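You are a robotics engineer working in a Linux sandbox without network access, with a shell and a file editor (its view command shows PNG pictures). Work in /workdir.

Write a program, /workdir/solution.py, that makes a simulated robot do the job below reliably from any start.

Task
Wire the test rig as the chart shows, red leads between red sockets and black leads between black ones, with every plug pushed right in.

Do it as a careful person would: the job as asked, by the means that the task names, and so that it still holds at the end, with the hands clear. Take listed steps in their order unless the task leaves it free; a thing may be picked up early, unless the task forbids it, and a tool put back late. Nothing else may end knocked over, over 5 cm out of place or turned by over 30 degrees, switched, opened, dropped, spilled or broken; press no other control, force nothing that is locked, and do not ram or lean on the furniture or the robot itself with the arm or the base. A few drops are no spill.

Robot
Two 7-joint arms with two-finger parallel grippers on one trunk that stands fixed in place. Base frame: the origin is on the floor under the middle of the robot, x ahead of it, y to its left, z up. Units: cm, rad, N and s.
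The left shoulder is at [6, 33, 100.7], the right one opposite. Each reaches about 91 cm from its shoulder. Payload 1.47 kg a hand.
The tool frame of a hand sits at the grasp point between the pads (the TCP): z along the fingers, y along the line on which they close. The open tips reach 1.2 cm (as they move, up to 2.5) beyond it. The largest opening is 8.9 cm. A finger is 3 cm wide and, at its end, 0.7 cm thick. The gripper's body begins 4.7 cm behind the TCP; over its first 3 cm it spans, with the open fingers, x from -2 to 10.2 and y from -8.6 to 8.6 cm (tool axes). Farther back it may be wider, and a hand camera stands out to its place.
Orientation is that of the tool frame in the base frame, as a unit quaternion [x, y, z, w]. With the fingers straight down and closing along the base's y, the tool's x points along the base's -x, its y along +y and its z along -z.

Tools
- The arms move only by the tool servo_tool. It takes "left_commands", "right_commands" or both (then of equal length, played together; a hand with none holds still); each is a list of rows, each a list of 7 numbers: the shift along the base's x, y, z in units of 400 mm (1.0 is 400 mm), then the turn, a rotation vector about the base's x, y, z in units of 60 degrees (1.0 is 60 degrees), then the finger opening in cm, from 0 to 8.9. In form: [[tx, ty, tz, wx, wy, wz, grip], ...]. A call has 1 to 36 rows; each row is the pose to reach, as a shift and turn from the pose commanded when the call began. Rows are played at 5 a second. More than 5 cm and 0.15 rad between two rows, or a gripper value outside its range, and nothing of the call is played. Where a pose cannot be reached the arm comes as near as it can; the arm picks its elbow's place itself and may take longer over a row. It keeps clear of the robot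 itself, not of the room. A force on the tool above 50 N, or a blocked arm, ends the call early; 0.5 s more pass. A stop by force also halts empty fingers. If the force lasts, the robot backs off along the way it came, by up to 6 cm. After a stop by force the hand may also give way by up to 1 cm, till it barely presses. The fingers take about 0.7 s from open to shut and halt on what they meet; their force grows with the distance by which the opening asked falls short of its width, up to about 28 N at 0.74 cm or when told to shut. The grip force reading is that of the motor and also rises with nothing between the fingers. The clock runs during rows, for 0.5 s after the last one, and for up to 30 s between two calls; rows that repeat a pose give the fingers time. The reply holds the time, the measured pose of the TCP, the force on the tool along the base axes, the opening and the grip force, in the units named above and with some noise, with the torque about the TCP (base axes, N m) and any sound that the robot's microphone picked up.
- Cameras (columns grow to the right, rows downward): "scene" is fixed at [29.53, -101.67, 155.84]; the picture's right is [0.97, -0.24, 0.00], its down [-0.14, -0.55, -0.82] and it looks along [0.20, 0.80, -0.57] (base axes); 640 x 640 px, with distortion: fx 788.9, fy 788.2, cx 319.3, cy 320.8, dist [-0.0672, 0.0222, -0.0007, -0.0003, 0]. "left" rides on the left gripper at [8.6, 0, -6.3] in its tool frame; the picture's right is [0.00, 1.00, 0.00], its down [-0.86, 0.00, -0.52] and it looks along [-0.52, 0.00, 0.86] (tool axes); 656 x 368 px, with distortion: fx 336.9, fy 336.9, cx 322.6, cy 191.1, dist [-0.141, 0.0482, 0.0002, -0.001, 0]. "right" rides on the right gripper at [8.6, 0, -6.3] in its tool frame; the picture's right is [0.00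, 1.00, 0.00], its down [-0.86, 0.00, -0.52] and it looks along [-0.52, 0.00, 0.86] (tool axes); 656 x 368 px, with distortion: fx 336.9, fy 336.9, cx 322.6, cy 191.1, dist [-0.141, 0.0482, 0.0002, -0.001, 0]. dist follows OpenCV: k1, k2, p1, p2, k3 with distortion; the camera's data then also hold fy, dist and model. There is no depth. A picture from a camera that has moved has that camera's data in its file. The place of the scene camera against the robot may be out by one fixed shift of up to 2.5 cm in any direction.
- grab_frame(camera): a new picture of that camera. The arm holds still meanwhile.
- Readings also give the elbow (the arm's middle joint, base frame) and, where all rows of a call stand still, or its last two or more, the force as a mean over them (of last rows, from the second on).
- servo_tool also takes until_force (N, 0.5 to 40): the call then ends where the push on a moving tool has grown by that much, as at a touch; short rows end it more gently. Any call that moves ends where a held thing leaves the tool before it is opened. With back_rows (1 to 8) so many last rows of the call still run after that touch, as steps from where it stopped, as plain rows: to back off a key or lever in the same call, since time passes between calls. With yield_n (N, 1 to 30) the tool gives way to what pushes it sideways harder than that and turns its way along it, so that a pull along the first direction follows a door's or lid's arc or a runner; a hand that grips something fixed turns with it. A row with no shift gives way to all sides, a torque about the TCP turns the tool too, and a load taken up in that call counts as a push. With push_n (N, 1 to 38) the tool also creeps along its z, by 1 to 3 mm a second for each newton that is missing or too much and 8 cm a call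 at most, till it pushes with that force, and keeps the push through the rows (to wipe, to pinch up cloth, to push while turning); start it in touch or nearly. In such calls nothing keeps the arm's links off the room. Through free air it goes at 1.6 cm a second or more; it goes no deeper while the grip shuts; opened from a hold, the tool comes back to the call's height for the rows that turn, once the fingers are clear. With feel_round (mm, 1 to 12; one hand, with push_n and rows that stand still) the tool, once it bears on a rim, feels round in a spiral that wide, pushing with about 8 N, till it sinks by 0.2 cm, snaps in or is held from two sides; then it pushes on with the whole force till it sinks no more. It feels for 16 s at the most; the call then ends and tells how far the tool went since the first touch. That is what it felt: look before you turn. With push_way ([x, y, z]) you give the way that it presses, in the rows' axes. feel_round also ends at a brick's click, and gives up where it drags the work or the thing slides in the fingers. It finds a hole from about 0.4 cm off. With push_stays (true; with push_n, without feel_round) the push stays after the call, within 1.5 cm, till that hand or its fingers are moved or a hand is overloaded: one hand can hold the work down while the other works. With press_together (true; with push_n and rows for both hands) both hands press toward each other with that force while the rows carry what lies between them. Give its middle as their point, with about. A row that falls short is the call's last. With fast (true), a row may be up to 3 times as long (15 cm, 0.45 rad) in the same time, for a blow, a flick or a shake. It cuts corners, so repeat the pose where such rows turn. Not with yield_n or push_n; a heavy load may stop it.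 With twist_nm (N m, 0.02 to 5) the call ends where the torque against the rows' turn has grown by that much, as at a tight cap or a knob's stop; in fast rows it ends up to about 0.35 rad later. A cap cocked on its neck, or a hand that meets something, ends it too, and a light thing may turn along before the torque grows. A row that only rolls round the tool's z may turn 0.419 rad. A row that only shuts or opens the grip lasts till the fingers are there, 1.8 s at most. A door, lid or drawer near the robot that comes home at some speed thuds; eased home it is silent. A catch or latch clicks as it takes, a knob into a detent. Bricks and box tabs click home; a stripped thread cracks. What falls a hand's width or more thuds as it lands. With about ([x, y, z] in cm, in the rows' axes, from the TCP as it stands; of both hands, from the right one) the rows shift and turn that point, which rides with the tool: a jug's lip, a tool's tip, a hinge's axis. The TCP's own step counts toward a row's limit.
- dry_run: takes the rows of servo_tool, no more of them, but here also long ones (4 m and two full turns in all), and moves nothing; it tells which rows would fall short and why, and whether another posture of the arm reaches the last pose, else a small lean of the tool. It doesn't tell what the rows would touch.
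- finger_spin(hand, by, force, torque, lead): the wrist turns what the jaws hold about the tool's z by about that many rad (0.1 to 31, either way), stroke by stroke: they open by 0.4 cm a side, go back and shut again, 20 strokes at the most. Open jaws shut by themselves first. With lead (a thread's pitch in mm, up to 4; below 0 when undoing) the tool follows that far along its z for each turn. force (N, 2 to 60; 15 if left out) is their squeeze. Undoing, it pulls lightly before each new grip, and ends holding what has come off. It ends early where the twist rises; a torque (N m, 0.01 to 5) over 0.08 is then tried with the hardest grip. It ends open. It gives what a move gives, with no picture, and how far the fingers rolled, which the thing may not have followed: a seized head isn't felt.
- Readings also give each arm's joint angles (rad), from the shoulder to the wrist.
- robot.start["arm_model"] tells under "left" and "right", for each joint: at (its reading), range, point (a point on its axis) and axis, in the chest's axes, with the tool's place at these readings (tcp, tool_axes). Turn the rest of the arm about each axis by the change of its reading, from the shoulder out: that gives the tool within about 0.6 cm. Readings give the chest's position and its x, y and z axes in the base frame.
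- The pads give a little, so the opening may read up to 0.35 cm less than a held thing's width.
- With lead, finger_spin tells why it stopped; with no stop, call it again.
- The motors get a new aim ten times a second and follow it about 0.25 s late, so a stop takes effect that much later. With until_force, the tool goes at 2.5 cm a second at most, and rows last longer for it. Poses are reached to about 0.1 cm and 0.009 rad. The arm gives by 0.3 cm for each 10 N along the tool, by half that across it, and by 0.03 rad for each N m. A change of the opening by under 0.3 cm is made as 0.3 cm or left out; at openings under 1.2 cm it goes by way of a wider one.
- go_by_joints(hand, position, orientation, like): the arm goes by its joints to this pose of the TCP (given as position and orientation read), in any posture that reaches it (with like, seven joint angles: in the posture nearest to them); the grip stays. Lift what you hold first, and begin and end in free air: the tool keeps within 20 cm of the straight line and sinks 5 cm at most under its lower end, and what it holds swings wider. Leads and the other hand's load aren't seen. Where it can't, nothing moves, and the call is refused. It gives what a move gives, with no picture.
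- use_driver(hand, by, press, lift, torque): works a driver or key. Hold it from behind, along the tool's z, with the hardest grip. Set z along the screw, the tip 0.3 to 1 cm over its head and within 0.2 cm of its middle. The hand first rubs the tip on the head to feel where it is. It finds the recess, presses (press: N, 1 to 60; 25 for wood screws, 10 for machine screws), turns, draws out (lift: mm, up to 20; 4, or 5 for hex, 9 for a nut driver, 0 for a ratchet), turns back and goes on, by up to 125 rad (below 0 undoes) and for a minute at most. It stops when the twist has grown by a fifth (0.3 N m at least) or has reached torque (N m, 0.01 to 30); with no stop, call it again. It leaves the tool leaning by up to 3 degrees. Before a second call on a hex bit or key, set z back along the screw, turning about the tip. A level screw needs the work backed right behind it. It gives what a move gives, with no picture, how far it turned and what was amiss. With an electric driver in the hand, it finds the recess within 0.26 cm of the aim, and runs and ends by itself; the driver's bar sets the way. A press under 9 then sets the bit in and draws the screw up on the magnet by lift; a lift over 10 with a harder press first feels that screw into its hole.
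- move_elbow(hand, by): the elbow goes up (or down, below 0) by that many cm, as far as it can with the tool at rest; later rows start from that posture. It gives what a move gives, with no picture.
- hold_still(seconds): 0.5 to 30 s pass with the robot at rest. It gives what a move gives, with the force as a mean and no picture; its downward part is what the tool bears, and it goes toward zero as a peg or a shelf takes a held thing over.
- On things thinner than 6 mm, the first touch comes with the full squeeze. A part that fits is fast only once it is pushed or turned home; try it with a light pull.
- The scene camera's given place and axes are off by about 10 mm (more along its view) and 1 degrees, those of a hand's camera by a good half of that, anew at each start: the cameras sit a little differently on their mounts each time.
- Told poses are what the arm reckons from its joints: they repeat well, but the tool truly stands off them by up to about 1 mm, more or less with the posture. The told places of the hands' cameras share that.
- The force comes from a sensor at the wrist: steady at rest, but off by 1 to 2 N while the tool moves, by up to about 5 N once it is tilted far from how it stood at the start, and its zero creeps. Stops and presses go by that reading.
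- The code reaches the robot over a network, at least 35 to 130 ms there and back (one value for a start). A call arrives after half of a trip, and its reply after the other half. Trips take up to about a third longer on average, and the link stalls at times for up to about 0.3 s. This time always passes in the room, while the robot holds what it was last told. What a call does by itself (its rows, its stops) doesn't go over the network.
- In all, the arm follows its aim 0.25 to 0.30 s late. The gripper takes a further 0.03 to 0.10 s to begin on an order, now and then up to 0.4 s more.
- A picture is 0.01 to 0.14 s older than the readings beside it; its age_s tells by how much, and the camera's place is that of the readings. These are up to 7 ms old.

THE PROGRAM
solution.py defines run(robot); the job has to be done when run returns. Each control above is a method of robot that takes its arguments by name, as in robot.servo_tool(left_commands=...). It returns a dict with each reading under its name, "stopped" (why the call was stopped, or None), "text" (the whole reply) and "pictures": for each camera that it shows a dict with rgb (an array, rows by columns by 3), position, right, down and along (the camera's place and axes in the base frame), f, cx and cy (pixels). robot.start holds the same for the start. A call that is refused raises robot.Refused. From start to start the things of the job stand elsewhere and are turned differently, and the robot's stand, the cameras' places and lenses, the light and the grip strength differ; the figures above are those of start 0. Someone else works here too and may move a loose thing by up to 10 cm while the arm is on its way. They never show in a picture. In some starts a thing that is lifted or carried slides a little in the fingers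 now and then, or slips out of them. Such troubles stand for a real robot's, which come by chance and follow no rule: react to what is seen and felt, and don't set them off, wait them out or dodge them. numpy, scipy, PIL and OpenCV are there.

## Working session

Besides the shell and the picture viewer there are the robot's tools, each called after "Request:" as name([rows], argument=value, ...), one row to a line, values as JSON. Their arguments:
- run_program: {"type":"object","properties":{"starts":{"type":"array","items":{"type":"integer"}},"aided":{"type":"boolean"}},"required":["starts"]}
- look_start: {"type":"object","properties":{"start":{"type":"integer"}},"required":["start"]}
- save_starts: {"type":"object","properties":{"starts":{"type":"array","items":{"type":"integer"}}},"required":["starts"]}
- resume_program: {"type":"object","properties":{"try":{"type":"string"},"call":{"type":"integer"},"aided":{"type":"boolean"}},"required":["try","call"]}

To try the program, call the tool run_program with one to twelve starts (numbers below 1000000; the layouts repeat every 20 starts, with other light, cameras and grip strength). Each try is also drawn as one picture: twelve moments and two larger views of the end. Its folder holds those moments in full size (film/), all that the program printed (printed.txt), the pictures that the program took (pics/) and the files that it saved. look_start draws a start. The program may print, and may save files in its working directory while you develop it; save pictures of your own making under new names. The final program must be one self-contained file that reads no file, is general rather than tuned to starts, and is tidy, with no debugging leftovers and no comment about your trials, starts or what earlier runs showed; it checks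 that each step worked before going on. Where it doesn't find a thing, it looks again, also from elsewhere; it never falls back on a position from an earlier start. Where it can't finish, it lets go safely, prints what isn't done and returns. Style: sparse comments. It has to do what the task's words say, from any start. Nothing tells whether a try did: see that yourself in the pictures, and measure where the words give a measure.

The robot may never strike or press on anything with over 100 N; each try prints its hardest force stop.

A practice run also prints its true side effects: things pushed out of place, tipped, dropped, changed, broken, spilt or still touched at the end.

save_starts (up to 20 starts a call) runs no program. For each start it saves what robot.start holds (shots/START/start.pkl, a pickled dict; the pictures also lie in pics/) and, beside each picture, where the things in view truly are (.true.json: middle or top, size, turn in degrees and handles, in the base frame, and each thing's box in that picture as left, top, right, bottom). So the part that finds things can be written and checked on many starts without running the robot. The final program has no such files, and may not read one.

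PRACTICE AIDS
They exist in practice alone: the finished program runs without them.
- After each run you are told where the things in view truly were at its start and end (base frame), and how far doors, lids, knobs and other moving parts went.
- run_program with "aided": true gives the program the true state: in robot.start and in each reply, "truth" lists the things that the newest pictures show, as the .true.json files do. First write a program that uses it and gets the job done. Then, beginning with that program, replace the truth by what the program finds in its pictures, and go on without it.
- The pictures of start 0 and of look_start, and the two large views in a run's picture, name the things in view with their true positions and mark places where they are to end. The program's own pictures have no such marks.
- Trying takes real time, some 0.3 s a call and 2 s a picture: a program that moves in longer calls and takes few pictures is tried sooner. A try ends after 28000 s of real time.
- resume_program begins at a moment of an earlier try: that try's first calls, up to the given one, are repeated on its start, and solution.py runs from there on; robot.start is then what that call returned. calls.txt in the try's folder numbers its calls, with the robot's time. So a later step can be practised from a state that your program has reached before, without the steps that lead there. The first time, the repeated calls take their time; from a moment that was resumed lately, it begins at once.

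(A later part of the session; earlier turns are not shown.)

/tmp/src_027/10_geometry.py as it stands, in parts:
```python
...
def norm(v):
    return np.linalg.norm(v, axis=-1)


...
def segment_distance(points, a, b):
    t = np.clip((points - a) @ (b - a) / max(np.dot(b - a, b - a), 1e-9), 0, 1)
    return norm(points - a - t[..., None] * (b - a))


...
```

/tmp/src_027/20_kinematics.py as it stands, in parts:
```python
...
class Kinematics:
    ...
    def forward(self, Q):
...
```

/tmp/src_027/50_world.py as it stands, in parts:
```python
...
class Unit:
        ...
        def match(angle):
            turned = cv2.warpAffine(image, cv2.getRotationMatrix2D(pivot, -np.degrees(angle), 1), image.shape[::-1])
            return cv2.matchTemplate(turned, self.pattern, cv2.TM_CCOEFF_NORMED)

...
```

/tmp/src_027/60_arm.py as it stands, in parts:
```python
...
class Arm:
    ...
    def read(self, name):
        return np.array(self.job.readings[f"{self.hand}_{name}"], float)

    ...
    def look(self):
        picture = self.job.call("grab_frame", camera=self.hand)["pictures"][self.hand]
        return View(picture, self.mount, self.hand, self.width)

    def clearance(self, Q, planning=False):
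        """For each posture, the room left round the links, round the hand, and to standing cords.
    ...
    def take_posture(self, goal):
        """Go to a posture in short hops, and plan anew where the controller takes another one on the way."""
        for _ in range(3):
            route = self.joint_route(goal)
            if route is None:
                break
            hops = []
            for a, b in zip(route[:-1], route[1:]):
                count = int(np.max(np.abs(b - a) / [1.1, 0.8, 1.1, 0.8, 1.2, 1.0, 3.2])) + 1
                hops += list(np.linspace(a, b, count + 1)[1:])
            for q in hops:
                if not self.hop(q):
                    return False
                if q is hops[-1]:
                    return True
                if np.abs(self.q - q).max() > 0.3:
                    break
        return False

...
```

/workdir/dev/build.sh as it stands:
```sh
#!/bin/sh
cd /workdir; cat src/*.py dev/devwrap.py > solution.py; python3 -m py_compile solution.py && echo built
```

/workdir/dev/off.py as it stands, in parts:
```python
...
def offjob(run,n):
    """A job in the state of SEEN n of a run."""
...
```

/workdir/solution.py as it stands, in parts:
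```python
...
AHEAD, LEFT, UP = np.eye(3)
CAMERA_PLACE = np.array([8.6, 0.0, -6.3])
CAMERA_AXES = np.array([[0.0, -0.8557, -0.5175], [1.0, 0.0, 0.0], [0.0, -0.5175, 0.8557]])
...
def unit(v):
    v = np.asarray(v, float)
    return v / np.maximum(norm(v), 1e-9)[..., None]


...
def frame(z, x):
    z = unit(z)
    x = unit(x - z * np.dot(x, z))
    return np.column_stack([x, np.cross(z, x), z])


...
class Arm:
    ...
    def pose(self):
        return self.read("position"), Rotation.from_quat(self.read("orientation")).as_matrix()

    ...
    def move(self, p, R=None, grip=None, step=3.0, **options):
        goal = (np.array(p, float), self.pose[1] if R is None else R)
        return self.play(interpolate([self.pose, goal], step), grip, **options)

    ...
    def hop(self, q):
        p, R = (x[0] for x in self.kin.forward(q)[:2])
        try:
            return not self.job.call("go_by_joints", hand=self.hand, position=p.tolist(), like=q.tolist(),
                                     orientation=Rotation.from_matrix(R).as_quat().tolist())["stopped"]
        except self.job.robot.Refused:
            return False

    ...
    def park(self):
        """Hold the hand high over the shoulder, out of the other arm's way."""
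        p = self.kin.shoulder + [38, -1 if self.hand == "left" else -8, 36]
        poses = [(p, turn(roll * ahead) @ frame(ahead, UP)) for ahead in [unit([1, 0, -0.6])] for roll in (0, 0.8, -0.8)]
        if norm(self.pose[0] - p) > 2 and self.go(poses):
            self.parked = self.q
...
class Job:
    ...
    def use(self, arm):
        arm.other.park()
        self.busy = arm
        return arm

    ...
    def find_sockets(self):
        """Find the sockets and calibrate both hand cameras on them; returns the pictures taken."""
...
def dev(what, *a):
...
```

```bash
cd /workdir && awk '/^  #708 /,/^  #738 /' runs/027_start136/log.txt | cut -c1-135 | grep -v -e go_by -e option -e dry| head -34; sed -n '1,3p;528,545p' runs/027_start136/calls.txt | cut -c1-150; awk '/^  #348 /,/^  #360 /' runs/027_start136/log.txt | cut -c1-235 | grep -v -e go_by -e option -e dry
```

```text
  #708 servo left n1  t1540.5 real2501 p[48.93, 45.31, 76.89] F[0.8, 0.0, -0.3] w2.96 q[ 0.54  0.4  -0.74  2.32  0.18  0.55 -1.6 ]   
  #709 servo left n1  t1541.5 real2502 p[48.92, 45.31, 76.94] F[-0.3, -0.1, 2.1] w1.2 q[ 0.54  0.4  -0.74  2.32  0.18  0.55 -1.6 ]   
WAY 4.39 0.99 6
  #711 servo left n2 {'until_force': 5.0} t1543.5 real2505 p[49.08, 45.22, 79.82] F[3.0, -3.4, -1.9] w1.2 q[ 0.59  0.32 -0.8   2.31  0.
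  #712 servo left n6 {'until_force': 5.0} t1547.2 real2513 p[48.8, 45.31, 87.18] F[2.6, -2.7, -6.5] w1.2 q[ 0.67  0.1  -0.89  2.26 -0.1
  #713 servo left n6 {'until_force': 5.0} t1549.0 real2517 p[49.83, 43.12, 87.52] F[0.3, 0.2, -0.9] w1.2 q[ 0.74  0.21 -0.94  2.15  0.0
  #714 servo left n5 {'until_force': 5.0} t1550.5 real2520 p[50.8, 40.92, 87.39] F[0.3, -0.2, -0.6] w1.2 q[ 0.73  0.3  -0.94  2.06  0.1
  #715 servo left n5 {'until_force': 5.0} t1552.2 real2523 p[51.81, 38.58, 87.44] F[0.1, -0.1, -0.4] w1.2 q[ 0.78  0.36 -0.99  2.02  0.
  #716 servo left n6 {'until_force': 5.0} t1555.0 real2529 p[53.57, 34.3, 87.21] F[-1.1, 1.1, -3.7] w1.2 q[ 1.26  0.2  -1.24  2.31 -0.0
  #717 servo left n4 {'until_force': 5.0} t1556.4 real2532 p[53.05, 35.94, 87.5] F[0.4, 0.1, -0.7] w1.2 q[ 1.07  0.22 -1.12  2.22  0.14
LAY [49.49 25.43 77.94]
  #719 servo left n2 {'until_force': 6} t1558.3 real2537 p[52.96, 35.96, 88.62] F[-0.6, 0.2, -3.6] w1.2 q[ 1.09  0.19 -1.14  2.2   0.09
  #720 servo left n3 {'until_force': 6} t1559.5 real2539 p[53.17, 35.91, 87.58] F[0.3, 0.0, -0.1] w1.2 q[ 1.06  0.21 -1.11  2.22  0.13 
  #721 servo left n3 {'until_force': 6} t1561.3 real2542 p[51.76, 38.55, 87.34] F[0.6, -0.2, -0.2] w1.2 q[ 0.77  0.35 -0.97  2.03  0.33
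LAY [49.49 25.43 77.94]
  #723 servo left n2 {'until_force': 6} t1563.0 real2545 p[51.71, 38.6, 89.28] F[0.2, -0.3, -3.6] w1.2 q[ 0.78  0.32 -0.99  2.    0.29 
  #724 servo left n5 {'until_force': 6} t1565.9 real2551 p[51.01, 33.84, 89.43] F[0.6, 0.9, -4.0] w1.2 q[ 0.87  0.24 -0.93  2.05  0.19 
  #725 servo left n4 {'until_force': 6} t1567.3 real2554 p[51.29, 35.75, 89.49] F[0.8, 0.0, -1.2] w1.2 q[ 0.83  0.26 -0.94  2.04  0.22 
  #726 servo left n7 {'until_force': 6} t1570.0 real2558 p[50.06, 40.54, 88.34] F[0.5, -0.1, -0.1] w1.2 q[ 0.74  0.19 -0.89  2.13  0.02
  #727 servo left n7 {'until_force': 6} t1572.5 real2562 p[48.97, 45.27, 87.38] F[1.2, -1.1, -2.0] w1.2 q[ 0.64  0.1  -0.86  2.25 -0.13
LAY [48.7  24.97 77.94]
  #729 servo left n2 {'until_force': 6} t1574.2 real2565 p[48.95, 45.28, 88.04] F[1.1, -0.7, -1.9] w1.2 q[ 0.64  0.08 -0.86  2.25 -0.14
  #730 servo left n2 {'until_force': 6} t1575.2 real2567 p[48.99, 45.28, 87.42] F[0.6, 0.0, -0.2] w1.2 q[ 0.64  0.1  -0.85  2.25 -0.13 
  #731 servo left n5 {'until_force': 6} t1578.8 real2573 p[48.93, 45.32, 79.88] F[0.6, 0.4, -0.1] w1.2 q[ 0.54  0.3  -0.75  2.31  0.05 
LAY [48.7  24.97 77.94]
  #733 servo left n7 {'until_force': 6} t1583.6 real2581 p[48.95, 45.24, 88.34] F[1.5, -1.6, -3.6] w1.2 q[ 0.6   0.07 -0.81  2.24 -0.16
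  #734 servo left n4 {'until_force': 6} t1585.0 real2583 p[48.87, 45.41, 86.48] F[0.4, -0.2, -0.2] w1.2 q[ 0.58  0.12 -0.81  2.27 -0.13
  #735 servo left n36 {'until_force': 3} t1592.9 real2597 p[48.89, 45.36, 77.69] F[1.2, 0.8, 1.2] w1.2 q[ 0.47  0.35 -0.68  2.32  0.08 
  #736 servo left n3 {'until_force': 3} t1594.0 real2599 p[48.91, 45.44, 76.97] F[1.7, 1.1, 2.1] w1.2 q[ 0.45  0.37 -0.66  2.32  0.1   
  #737 servo left n1  t1595.2 real2601 p[48.89, 45.44, 76.96] F[0.7, 0.0, -0.2] w3.0 q[ 0.45  0.37 -0.66  2.32  0.1   0.55 -1.55]   
  #738 servo left n2 {'until_force': 5} t1597.8 real2603 p[49.08, 44.86, 81.91] F[0.2, -0.1, -0.5] w3.0 q[ 0.52  0.23 -0.73  2.3  -0.03
1 2.4 s servo_tool
2 3.4 s servo_tool
3 6.1 s go_by_joints
528 1170.6 s servo_tool
529 1172.3 s go_by_joints
530 1173.8 s go_by_joints
531 1173.9 s grab_frame
532 1176.2 s servo_tool
533 1176.2 s grab_frame
534 1177.7 s servo_tool
535 1177.8 s grab_frame
536 1179.9 s servo_tool
537 1180.0 s grab_frame
538 1196.8 s servo_tool
539 1200.4 s go_by_joints
540 1200.5 s grab_frame
541 1204.1 s servo_tool
542 1204.2 s grab_frame
543 1207.5 s servo_tool
544 1208.3 s servo_tool
545 1209.5 s servo_tool
  #348 servo right n3 {'until_force': 5.0} t757.9 real1398 p[52.02, 16.54, 80.06] F[1.3, 0.8, -1.3] w1.24 q[ 0.27  0.93  0.74  1.46 -0.66  0.82  2.55]   
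  #349 servo right n6 {'until_force': 5.0} t762.8 real1406 p[51.89, 16.37, 88.81] F[1.3, 1.2, -1.4] w1.24 q[ 0.23  0.81  0.82  1.42 -0.58  0.98  2.51]   
  #350 servo right n7 {'until_force': 5.0} t767.1 real1414 p[49.99, 7.23, 88.81] F[1.1, 1.1, -1.1] w1.24 q[ 0.26  0.56  0.73  1.7  -0.84  1.1   2.5 ]   
  #351 servo right n7 {'until_force': 5.0} t771.5 real1422 p[47.94, -1.87, 88.86] F[1.1, 1.2, -1.2] w1.24 q[ 0.33  0.34  0.65  2.05 -1.16  1.18  2.56]   
  #352 servo right n8 {'until_force': 5.0} t776.5 real1435 p[57.59, -6.78, 90.32] F[1.2, 1.1, -0.8] w1.24 q[ 0.46  0.5   0.43  2.08 -1.79  1.44  2.51]   
  #353 servo right n1 {'until_force': 5.0} t777.7 real1439 p[57.6, -6.82, 88.88] F[1.1, 0.6, -1.1] w1.24 q[ 0.47  0.54  0.42  2.06 -1.8   1.46  2.52]   
  #354 look right 397_right.png
HELD [ 0.11 -0.02  0.12] [-0.98 -0.    0.2 ] 0.02 [0.91 0.76 0.67] [0. 0. 0.] 0.0
  #355 servo right n19 {'until_force': 4} t782.1 real1455 p[57.47, -6.72, 85.29] F[1.5, 0.5, 0.4] w1.24 q[ 0.46  0.63  0.43  2.04 -1.83  1.48  2.58]  stopped in row 14 (right hand): the force on the tool changed by as much as was asked
FIRST [ 0.04 -0.   -0.5 ]
  #356 servo right n8 {'push_n': 22, 'feel_round': 5, 'about': [2.179372848152857, -1.0745929710780027, -3.0919236715929053]} t785.5 real1468 p[57.51, -6.72, 84.21] F[1.7, 1.1, 0.8] w1.24 q[ 0.48  0.66  0.42  2.03 -1.83  1.49  2.6 ]  s
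PUSHED 1.56 True
  #357 servo right n1  t786.4 real1471 p[57.52, -6.74, 84.3] F[0.3, -0.4, 2.1] w1.88 q[ 0.48  0.66  0.42  2.03 -1.83  1.49  2.6 ]   
  #358 servo right n2 {'until_force': 4} t788.1 real1477 p[55.27, -5.53, 84.48] F[2.5, -0.4, 0.5] w1.92 q[ 0.51  0.65  0.45  2.05 -1.79  1.53  2.62]   
  #359 servo right n4 {'until_force': 4} t789.7 real1483 p[53.98, -4.95, 86.11] F[1.6, 0.9, -1.1] w1.92 q[ 0.33  0.45  0.56  2.09 -1.55  1.19  2.39]   
  #360 servo right n4 {'until_force': 4} t791.1 real1484 p[52.91, -4.34, 87.6] F[1.6, 0.8, -1.2] w1.92 q[ 0.15  0.34  0.64  2.06 -1.16  0.93  2.02]   
```

```bash
cd /workdir && cat > /tmp/n6.py <<'E'
import glob,re,numpy as np
np.set_printoptions(precision=2,suppress=True,linewidth=200)
n=0; D=[]
for f in sorted(glob.glob('runs/02[4567]_start*/log.txt')):
    last={}
    for l in open(f):
        m=re.match(r'  #(\d+) (\w+) (left|right) .* p(\[[^\]]*\]) .* q\[([^\]]*)\](?: dq ([\d.]+))?',l)
        if 'refused' in l: print(f[5:17],l.strip()[:170])
        if not m: continue
        q=np.array(m[5].split(),float); p=np.array(eval(m[4]))
        if m[6]:
            n+=1; D.append(float(m[6]))
            if float(m[6])>0.35 and m[3] in last: print(f[5:17],m[1],m[3],last[m[3]][0],'->',q,'dq',m[6],last[m[3]][1].round(0),p.round(0),'LEANT' if 'leant' in l else '')
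        last[m[3]]=(q,p)
print(n,np.percentile(D,[50,90,99]))
E
python3 /tmp/n6.py | cut -c1-200 | tail -30
```

```text
026_start102 525 left [ 0.38 -0.17 -0.11  1.5   0.26  1.2   0.3 ] -> [ 0.02 -0.8   0.01  2.06 -0.02  0.85  0.04] dq 0.58 [ 55.  15. 131.] [ 44.  32. 137.] 
026_start107 515 left [-0.05 -0.8   0.04  2.05  0.05  0.85  0.78] -> [-0.19 -0.74  0.24  2.14 -1.28  0.45  1.11] dq 0.54 [ 44.  32. 137.] [ 48.  31. 142.] 
026_start113 400 left [-0.22 -0.81  0.12  2.05  0.21  0.87  0.67] -> [-0.18 -0.68  0.17  2.17 -1.21  0.53  0.89] dq 0.54 [ 44.  32. 137.] [ 50.  37. 137.] 
026_start117 319 left [-0.22 -0.81  0.12  2.05  0.21  0.87  0.67] -> [-0.24 -0.49  0.4   2.02 -1.29  0.56  1.15] dq 0.52 [ 44.  32. 137.] [ 57.  27. 136.] 
027_start124 241 right [ 0.82  0.11 -0.72  1.97 -1.29 -0.07  0.87] -> [ 0.84  0.01 -0.47  1.98 -0.25  0.85  0.49] dq 0.42 [ 69. -17. 111.] [ 58. -16. 102.] 
027_start124 357 left [ 0.42 -0.25 -0.05  1.46  0.12  1.2   0.36] -> [ 1.38 -0.41 -0.49  1.43  1.83 -1.12 -2.06] dq 2.08 [ 51.  13. 137.] [ 49.  31. 144.] LEANT
027_start124 383 left [ 1.38 -0.41 -0.49  1.43  1.83 -1.12 -2.06] -> [ 1.29 -0.4  -0.44  1.43  1.88 -1.08 -2.09] dq 0.51 [ 49.  31. 144.] [ 49.  31. 144.] LEANT
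027_start124 384 left [ 1.29 -0.4  -0.44  1.43  1.88 -1.08 -2.09] -> [ 1.21 -0.4  -0.37  1.46  1.82 -0.93 -2.03] dq 0.39 [ 49.  31. 144.] [ 49.  29. 148.] LEANT
027_start130 191 right [ 1.83 -0.02 -0.32  2.09 -0.83  1.22  1.84] -> [ 1.61  0.01 -0.47  2.2  -0.33  0.99  1.88] dq 0.54 [ 24.  11. 101.] [29.  5. 92.] 
027_start130 192 right [ 1.61  0.01 -0.47  2.2  -0.33  0.99  1.88] -> [ 1.5   0.02 -0.55  2.25 -0.07  0.87  1.9 ] dq 0.54 [29.  5. 92.] [33.  3. 89.] 
027_start130 301 left [-0.22 -0.81  0.12  2.05  0.21  0.87  0.67] -> [ 0.06 -0.65  0.07  2.2  -1.22  0.55  1.03] dq 0.47 [ 44.  32. 137.] [ 52.  32. 134.] 
027_start132 215 right [ 2.02 -0.02 -0.57  2.09 -0.85  1.18  1.8 ] -> [ 1.82  0.01 -0.7   2.2  -0.39  0.92  1.9 ] dq 0.65 [ 27.  11. 101.] [31.  6. 92.] 
027_start132 347 left [-0.17 -0.8   0.1   2.05  0.16  0.86  0.7 ] -> [-0.19 -0.59  0.26  2.12 -1.19  0.5   0.99] dq 0.42 [ 44.  32. 137.] [ 54.  32. 136.] 
1482 [0.02 0.07 0.32]
```

```bash
cd /workdir && export OMP_NUM_THREADS=1 OPENBLAS_NUM_THREADS=1 && cat > /tmp/k.py <<'E'
exec(open('/workdir/dev/off.py').read())
job,st=offjob('runs/027_start124',10); a=job.left
print(a.q,a.kin.low,a.kin.high)
for qa,qb in (([0.42,-0.25,-0.05,1.46,0.12,1.2,0.36],[-0.52,-0.85,0.24,2.04,0.5,0.94,-0.33]),([0.05,-0.66,0.18,1.89,0.9,0.5,-0.7],[-0.52,-0.85,0.24,2.04,0.5,0.94,-0.33]),([1.92,0.35,-1.04,1.54,-0.4,1.2,1.44],[1.35,0.34,-0.3,0.9,-0.29,1.44,1.07])):
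    Q=np.linspace(qa,qb,9); p,R,pts,_=a.kin.forward(Q)
    print('dev',segment_distance(p,p[0],p[-1]).max().round(1),'sink',(min(p[0,2],p[-1,2])-p[:,2].min()).round(1)); print(pts[:,3].round(0).tolist())
    print([x.round(1) for x in a.clearance(Q)][0])
import re,collections
C=collections.Counter()
for f in sorted(glob.glob('runs/02[67]_start*/log.txt')):
    last=None
    for l in open(f):
        m=re.match(r'  #(\d+) (\w+) left .* p(\[[^\]]*\]) .* q\[([^\]]*)\](?: dq ([\d.]+))?',l)
        if not m: continue
        q=np.array(m[4].split(),float); p=np.array(eval(m[3]))
        if m[5] and norm(p-[44,32,136.7])<1 and (q[0]<-0.3 or float(m[5])>0.2): print(f[5:17],last,'->',q,m[5])
        last=q
E
python3 /tmp/k.py
```

```text
[ 2.54  0.39 -1.85  2.2  -0.46  0.94  1.78] [-3.05 -2.02 -3.05 -0.05 -3.05 -1.66 -3.05] [3.05 2.06 3.05 3.16 3.05 3.11 3.05]
dev 1.9 sink 0.0
[[4.0, 34.0, 130.0], [2.0, 34.0, 130.0], [-0.0, 34.0, 130.0], [-3.0, 33.0, 129.0], [-5.0, 32.0, 128.0], [-7.0, 30.0, 128.0], [-8.0, 28.0, 126.0], [-9.0, 25.0, 125.0], [-10.0, 23.0, 124.0]]
[ 1.9  1.4  1.5  2.2  3.5  5.3  7.6 10.1 10.4]
dev 1.1 sink 0.0
[[-8.0, 33.0, 127.0], [-8.0, 32.0, 127.0], [-9.0, 31.0, 126.0], [-9.0, 29.0, 126.0], [-10.0, 28.0, 126.0], [-10.0, 27.0, 125.0], [-10.0, 25.0, 125.0], [-10.0, 24.0, 124.0], [-10.0, 23.0, 124.0]]
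[ 2.9  3.9  4.9  6.1  7.4  8.8 10.3 11.  10.4]
dev 2.3 sink 0.0
[[6.0, 20.0, 127.0], [7.0, 19.0, 127.0], [7.0, 19.0, 127.0], [8.0, 19.0, 127.0], [8.0, 19.0, 127.0], [9.0, 19.0, 127.0], [10.0, 19.0, 127.0], [10.0, 19.0, 127.0], [11.0, 19.0, 127.0]]
[12.4 12.6 12.8 12.1 11.8 11.6 11.6 12.2 13.3]
026_start101 [-0.99 -0.88  0.61  2.16  0.46  1.75  2.65] -> [-0.52 -0.85  0.24  2.03  0.5   0.94 -0.33] 0.03
026_start102 [ 0.38 -0.17 -0.11  1.5   0.26  1.2   0.3 ] -> [ 0.02 -0.8   0.01  2.06 -0.02  0.85  0.04] 0.58
026_start114 [-1.04 -0.52  0.72  2.1   0.34  1.45  2.72] -> [-0.52 -0.84  0.24  2.03  0.5   0.94 -0.33] 0.04
027_start101 [-0.99 -0.88  0.61  2.16  0.46  1.75  2.65] -> [-0.52 -0.84  0.24  2.03  0.49  0.94 -0.33] 0.04
027_start114 [-1.04 -0.52  0.72  2.09  0.34  1.45  2.72] -> [-0.51 -0.84  0.24  2.03  0.49  0.94 -0.33] 0.05
027_start124 [ 0.05 -0.66  0.18  1.89  0.9   0.5  -0.7 ] -> [-0.52 -0.85  0.24  2.04  0.5   0.94 -0.33] 0.04
027_start130 [ 0.35 -0.35  0.1   1.98  0.37  1.22 -1.89] -> [-0.47 -0.83  0.23  2.03  0.46  0.93 -1.11] 0.05
027_start132 [-0.97 -0.83  0.69  2.13  0.5   1.7   2.75] -> [-0.52 -0.84  0.24  2.03  0.5   0.94 -0.33] 0.04
027_start136 [-0.76 -0.59  0.52  2.01  0.37  1.17  1.27] -> [-0.52 -0.84  0.25  2.03  0.5   0.95 -0.33] 0.03
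```

```bash
cd /workdir && cat > dev/probe_hop.py <<'E'
def run(robot):
    np.set_printoptions(precision=2, suppress=True)
    job = Job(robot); a = job.left; job.world.wall = 58
    job.right.park()
    A = np.array([0.42, -0.25, -0.05, 1.46, 0.12, 1.2, 0.36]); B = np.array([-0.52, -0.85, 0.24, 2.04, 0.5, 0.94, -0.33])
    def go(q, tag):
        ok = a.hop(q); print(tag, ok, a.q, 'dq %.2f' % np.abs(a.q - q).max(), [l[:150] for l in job.readings['text'].split('\n') if not l.startswith(('left_', 'right_', 'chest', 'time'))])
    def home():
        for q in np.linspace(a.q, A, 6)[1:]: a.hop(q)
        print('home', a.q)
    a.move(a.pose[0] + 12 * UP)
    home(); go(B, 'whole')
    home()
    for q in np.linspace(A, B, 3)[1:]: go(q, 'half')
    home()
    for q in np.linspace(A, B, 5)[1:]: go(q, 'quarter')
    go(A, 'back whole')
    for f in (0.7, 0.85, 0.93):
        home(); go(A + f * (B - A), f'part {f}')
E
cat src/*.py > solution.py; echo "def dev(*a): pass" >> solution.py; cat dev/probe_hop.py >> solution.py
```

```text
(no output)
```

Request:
run_program(starts=[101], aided=true)

```text
start 101: the program ran to its end; ended at 56 s after 43 calls; force stops 0; side effects: none; picture: runs/028_start101/film.png
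truly, at the start (base frame, cm): red test lead middle [38.6, 41.1, 74.3]; red banana plug middle [34.1, 52.9, 74.6], turned -174.0 degrees; red banana plug middle [38.3, 53.7, 74.6], turned -170.0 degrees; black test lead middle [42.6, 27.1, 74.3]; black banana plug middle [43.0, 39.8, 74.7], turned -85.0 degrees; black banana plug middle [47.4, 38.8, 74.6], turned 167.0 degrees; red test lead middle [45.7, -0.6, 74.3]; red banana plug middle [45.4, 10.9, 74.6], turned 174.0 degrees; red banana plug middle [49.6, 10.5, 74.6], turned 173.0 degrees; black test lead middle [30.2, 4.4, 73.8]; black banana plug middle [35.2, 16.1, 74.6], turned -34.0 degrees; black banana plug middle [38.6, 13.7, 74.6], turned -34.0 degrees; red test lead middle [36.6, -24.4, 74.3]; red banana plug middle [34.6, -11.9, 74.6], turned 142.0 degrees; red banana plug middle [38.8, -12.0, 74.6], turned 178.0 degrees; black test lead middle [46.5, -20.9, 74.3]
truly, at the end (base frame, cm): red test lead middle [38.6, 41.1, 74.3]; red banana plug middle [34.1, 52.9, 74.6], turned -174.0 degrees; red banana plug middle [38.3, 53.7, 74.6], turned -170.0 degrees; black test lead middle [42.6, 27.1, 74.3]; black banana plug middle [43.0, 39.8, 74.7], turned -85.0 degrees; black banana plug middle [47.4, 38.8, 74.6], turned 167.0 degrees; red test lead middle [45.7, -0.6, 74.3]; red banana plug middle [45.4, 10.9, 74.6], turned 174.0 degrees; red banana plug middle [49.6, 10.5, 74.6], turned 173.0 degrees; black test lead middle [30.2, 4.4, 73.8]; black banana plug middle [35.2, 16.1, 74.6], turned -34.0 degrees; black banana plug middle [38.6, 13.7, 74.6], turned -34.0 degrees; red test lead middle [36.6, -24.4, 74.3]; red banana plug middle [34.6, -11.9, 74.6], turned 142.0 degrees; red banana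 plug middle [38.8, -12.0, 74.6], turned 178.0 degrees; black test lead middle [46.5, -20.9, 74.3]
home [ 0.41 -0.25 -0.04  1.46  0.12  1.2   0.36]
whole True [ 1.51 -0.5  -0.55  1.37  2.12 -1.4  -2.47] dq 2.34 []
home [ 0.36 -0.25 -0.01  1.46  0.14  1.2   0.34]
half True [-0.04 -0.55  0.09  1.75  0.3   1.07  0.02] dq 0.01 []
half True [-0.49 -0.85  0.23  2.05  0.47  0.93 -0.31] dq 0.03 []
home [ 0.42 -0.25 -0.05  1.45  0.12  1.21  0.36]
quarter True [ 0.19 -0.4   0.02  1.6   0.22  1.14  0.18] dq 0.01 []
quarter True [-0.04 -0.55  0.09  1.75  0.3   1.07  0.02] dq 0.01 []
quarter True [-0.26 -0.7   0.15  1.9   0.39  1.   -0.15] dq 0.03 []
quarter True [-0.49 -0.84  0.23  2.04  0.47  0.93 -0.32] dq 0.03 []
back whole True [ 0.41 -0.25 -0.04  1.46  0.12  1.2   0.36] dq 0.01 []
home [ 0.41 -0.25 -0.04  1.46  0.12  1.2   0.36]
part 0.7 True [-0.25 -0.67  0.16  1.86  0.39  1.02 -0.13] dq 0.01 []
home [ 0.41 -0.25 -0.05  1.46  0.12  1.2   0.36]
part 0.85 True [-0.38 -0.76  0.2   1.95  0.44  0.98 -0.22] dq 0.01 []
home [ 0.41 -0.25 -0.04  1.46  0.12  1.2   0.36]
part 0.93 True [-0.43 -0.81  0.21  2.    0.45  0.95 -0.27] dq 0.03 []
```

```bash
cd /workdir && python3 - <<'E'
def sub(f,a,b):
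    s=open(f).read(); assert s.count(a)==1,(f,a,s.count(a)); open(f,'w').write(s.replace(a,b))
A='src/60_arm.py'
sub(A,"[1.1, 0.8, 1.1, 0.8, 1.2, 1.0, 3.2]","[0.55, 0.45, 0.55, 0.45, 0.9, 0.7, 1.8]")
sub(A,'''                if not self.hop(q):
                    return False
''','''                before = self.q
                if not self.hop(q) or np.abs(self.q - q)[:4].max() > 0.7:
                    self.hop(before)
                    return False
''')
E
cat > dev/probe_low.py <<'E'
def _run(robot):
    job = Job(robot); w = job.world
    views = job.find_sockets(); w.wall = 53.5; dev('survey', job, 53.5)
    a = job.use(job.right)
    for eye, target in (([w.row - 30, 12, 74.7], [58, 33, 74.2]), ([w.row - 29, 5, 74.4], [58, 12, 74.2])):
        along = unit(np.subtract(target, eye))
        R = frame(along, np.cross(UP, along)) @ CAMERA_AXES.T
        p = np.array(eye) - R @ CAMERA_PLACE
        print('pose', p, R[:, 2], a.go([(p + 16 * UP, R)]))
        print(a.move(p, R, until_force=3)); a.look()
        a.move(p + 1.5 * UP, R); a.look()
        a.move(p + 16 * UP, R)
    print('done', file=_sys.stderr)
_verdict = lambda robot: ''
E
sh dev/build.sh; cat dev/probe_low.py >> solution.py
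```

```text
built
```

Request:
run_program(starts=[136], aided=true)

```text
start 136: the program ran to its end; ended at 67 s after 37 calls; force stops 0; side effects: none; picture: runs/029_start136/film.png
truly, at the start (base frame, cm): red test lead middle [47.6, 23.9, 74.3]; red banana plug middle [46.0, 36.4, 74.6], turned 84.0 degrees; red banana plug middle [50.2, 36.3, 74.6], turned 176.0 degrees; black test lead middle [55.3, 36.3, 74.3]; black banana plug middle [48.6, 47.0, 74.6], turned -158.0 degrees; black banana plug middle [52.5, 48.6, 74.6], turned -157.0 degrees; red test lead middle [50.8, 5.7, 74.3]; red banana plug middle [48.0, 18.5, 74.6], turned 178.0 degrees; red banana plug middle [52.4, 17.8, 74.6], turned -171.0 degrees; black test lead middle [50.4, -1.4, 74.4]; black banana plug middle [41.7, 7.9, 74.6], turned 35.0 degrees; black banana plug middle [45.4, 10.1, 74.7], turned 23.0 degrees; red test lead middle [36.0, -30.5, 74.0]; red banana plug middle [40.3, -18.6, 74.6], turned -30.0 degrees; red banana plug middle [43.9, -20.8, 74.6], turned -30.0 degrees; black test lead middle [52.9, -24.8, 74.3]
truly, at the end (base frame, cm): red test lead middle [47.6, 23.9, 74.3]; red banana plug middle [46.0, 36.4, 74.6], turned 84.0 degrees; red banana plug middle [50.2, 36.3, 74.6], turned 176.0 degrees; black test lead middle [55.3, 36.3, 74.3]; black banana plug middle [48.6, 47.0, 74.6], turned -158.0 degrees; black banana plug middle [52.5, 48.6, 74.6], turned -157.0 degrees; red test lead middle [50.8, 5.7, 74.3]; red banana plug middle [48.0, 18.5, 74.6], turned 178.0 degrees; red banana plug middle [52.4, 17.8, 74.6], turned -171.0 degrees; black test lead middle [50.4, -1.4, 74.4]; black banana plug middle [41.7, 7.9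, 74.6], turned 35.0 degrees; black banana plug middle [45.4, 10.1, 74.7], turned 23.0 degrees; red test lead middle [36.0, -30.5, 74.0]; red banana plug middle [40.3, -18.6, 74.6], turned -30.0 degrees; red banana plug middle [43.9, -20.8, 74.6], turned -30.0 degrees; black test lead middle [52.9, -24.8, 74.3]
done
 pushes 0 shifts 0 strokes 0 leant 0 troubles 0
```

```bash
cd /workdir && tail -22 runs/029_start136/log.txt | cut -c1-140 | grep -v go_by; python3 - <<'E'
import cv2,glob,numpy as np
fs=sorted(glob.glob('/workdir/runs/029_start136/pics/*right.png'))
L=[l.split()[-1] for l in open('/workdir/runs/029_start136/log.txt') if ' look ' in l][-4:]
ims=[cv2.imread('/workdir/runs/029_start136/pics/'+f) for f in L]
ims=[np.clip(255*(i/255.)**0.7,0,255).astype(np.uint8)[::-1,::-1] for i in ims]
cv2.imwrite('/workdir/v/a.png',np.vstack([cv2.resize(i[110:230],None,fx=2,fy=2,interpolation=cv2.INTER_CUBIC) for i in ims]))
E
```

```text
  #21 servo left n5  t32.6 real28 p[39.74, 10.25, 100.57] F[0.0, -0.1, 0.7] w8.88 q[-0.27 -0.86  1.04  2.55  0.07  0.71  1.09]   
  #22 look left 027_left.png
SURVEY (53.5,) 74.15098722487826 [-0.05 -0.09 -0.07  0.    0.01  0.01] [ 0.23 -0.7   0.72 -0.01 -0.    0.  ]
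  #23 servo left n11  t39.8 real37 p[43.99, 31.95, 136.64] F[1.1, -0.3, 1.0] w8.88 q[ 0.05 -0.79 -0.    2.05 -0.06  0.86  0.07]   
pose [38.98 18.1  78.65] [ 0.67  0.52 -0.53] True
  #27 servo right n6 {'until_force': 3} t53.0 real47 p[38.95, 18.04, 78.65] F[0.6, 0.3, 0.1] w8.88 q[ 0.77  0.91  0.55  2.09  0.7  -1.07  2.
None
  #28 look right 036_right.png
  #29 servo right n1  t53.9 real48 p[38.97, 18.11, 80.18] F[0.3, 0.6, -0.2] w8.88 q[ 0.76  0.87  0.56  2.1   0.73 -1.04  2.57]   
  #30 look right 038_right.png
  #31 servo right n5  t55.6 real50 p[38.91, 18.16, 94.66] F[0.3, 0.6, 0.0] w8.88 q[ 0.74  0.45  0.64  2.12  1.13 -0.78  2.29]   
  #32 servo right n4  t57.8 real52 p[41.83, 7.65, 94.41] F[0.7, 0.5, -0.1] w8.88 q[ 0.74  0.42  0.6   2.18  1.37 -1.02  2.38]   
pose [41.72  7.58 78.43] [ 0.82  0.22 -0.52] True
  #33 servo right n6 {'until_force': 3} t64.8 real56 p[41.64, 7.54, 78.44] F[0.2, 0.3, -0.1] w8.88 q[ 0.82  0.87  0.46  2.17  1.   -1.21  2.
None
  #34 look right 043_right.png
  #35 servo right n1  t65.7 real58 p[41.72, 7.54, 79.91] F[0.4, 0.3, -0.1] w8.88 q[ 0.81  0.83  0.48  2.18  1.04 -1.19  2.74]   
  #36 look right 045_right.png
  #37 servo right n5  t67.3 real59 p[41.78, 7.58, 94.47] F[0.7, 0.6, -0.5] w8.88 q[ 0.74  0.42  0.61  2.18  1.38 -1.02  2.38]   
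```

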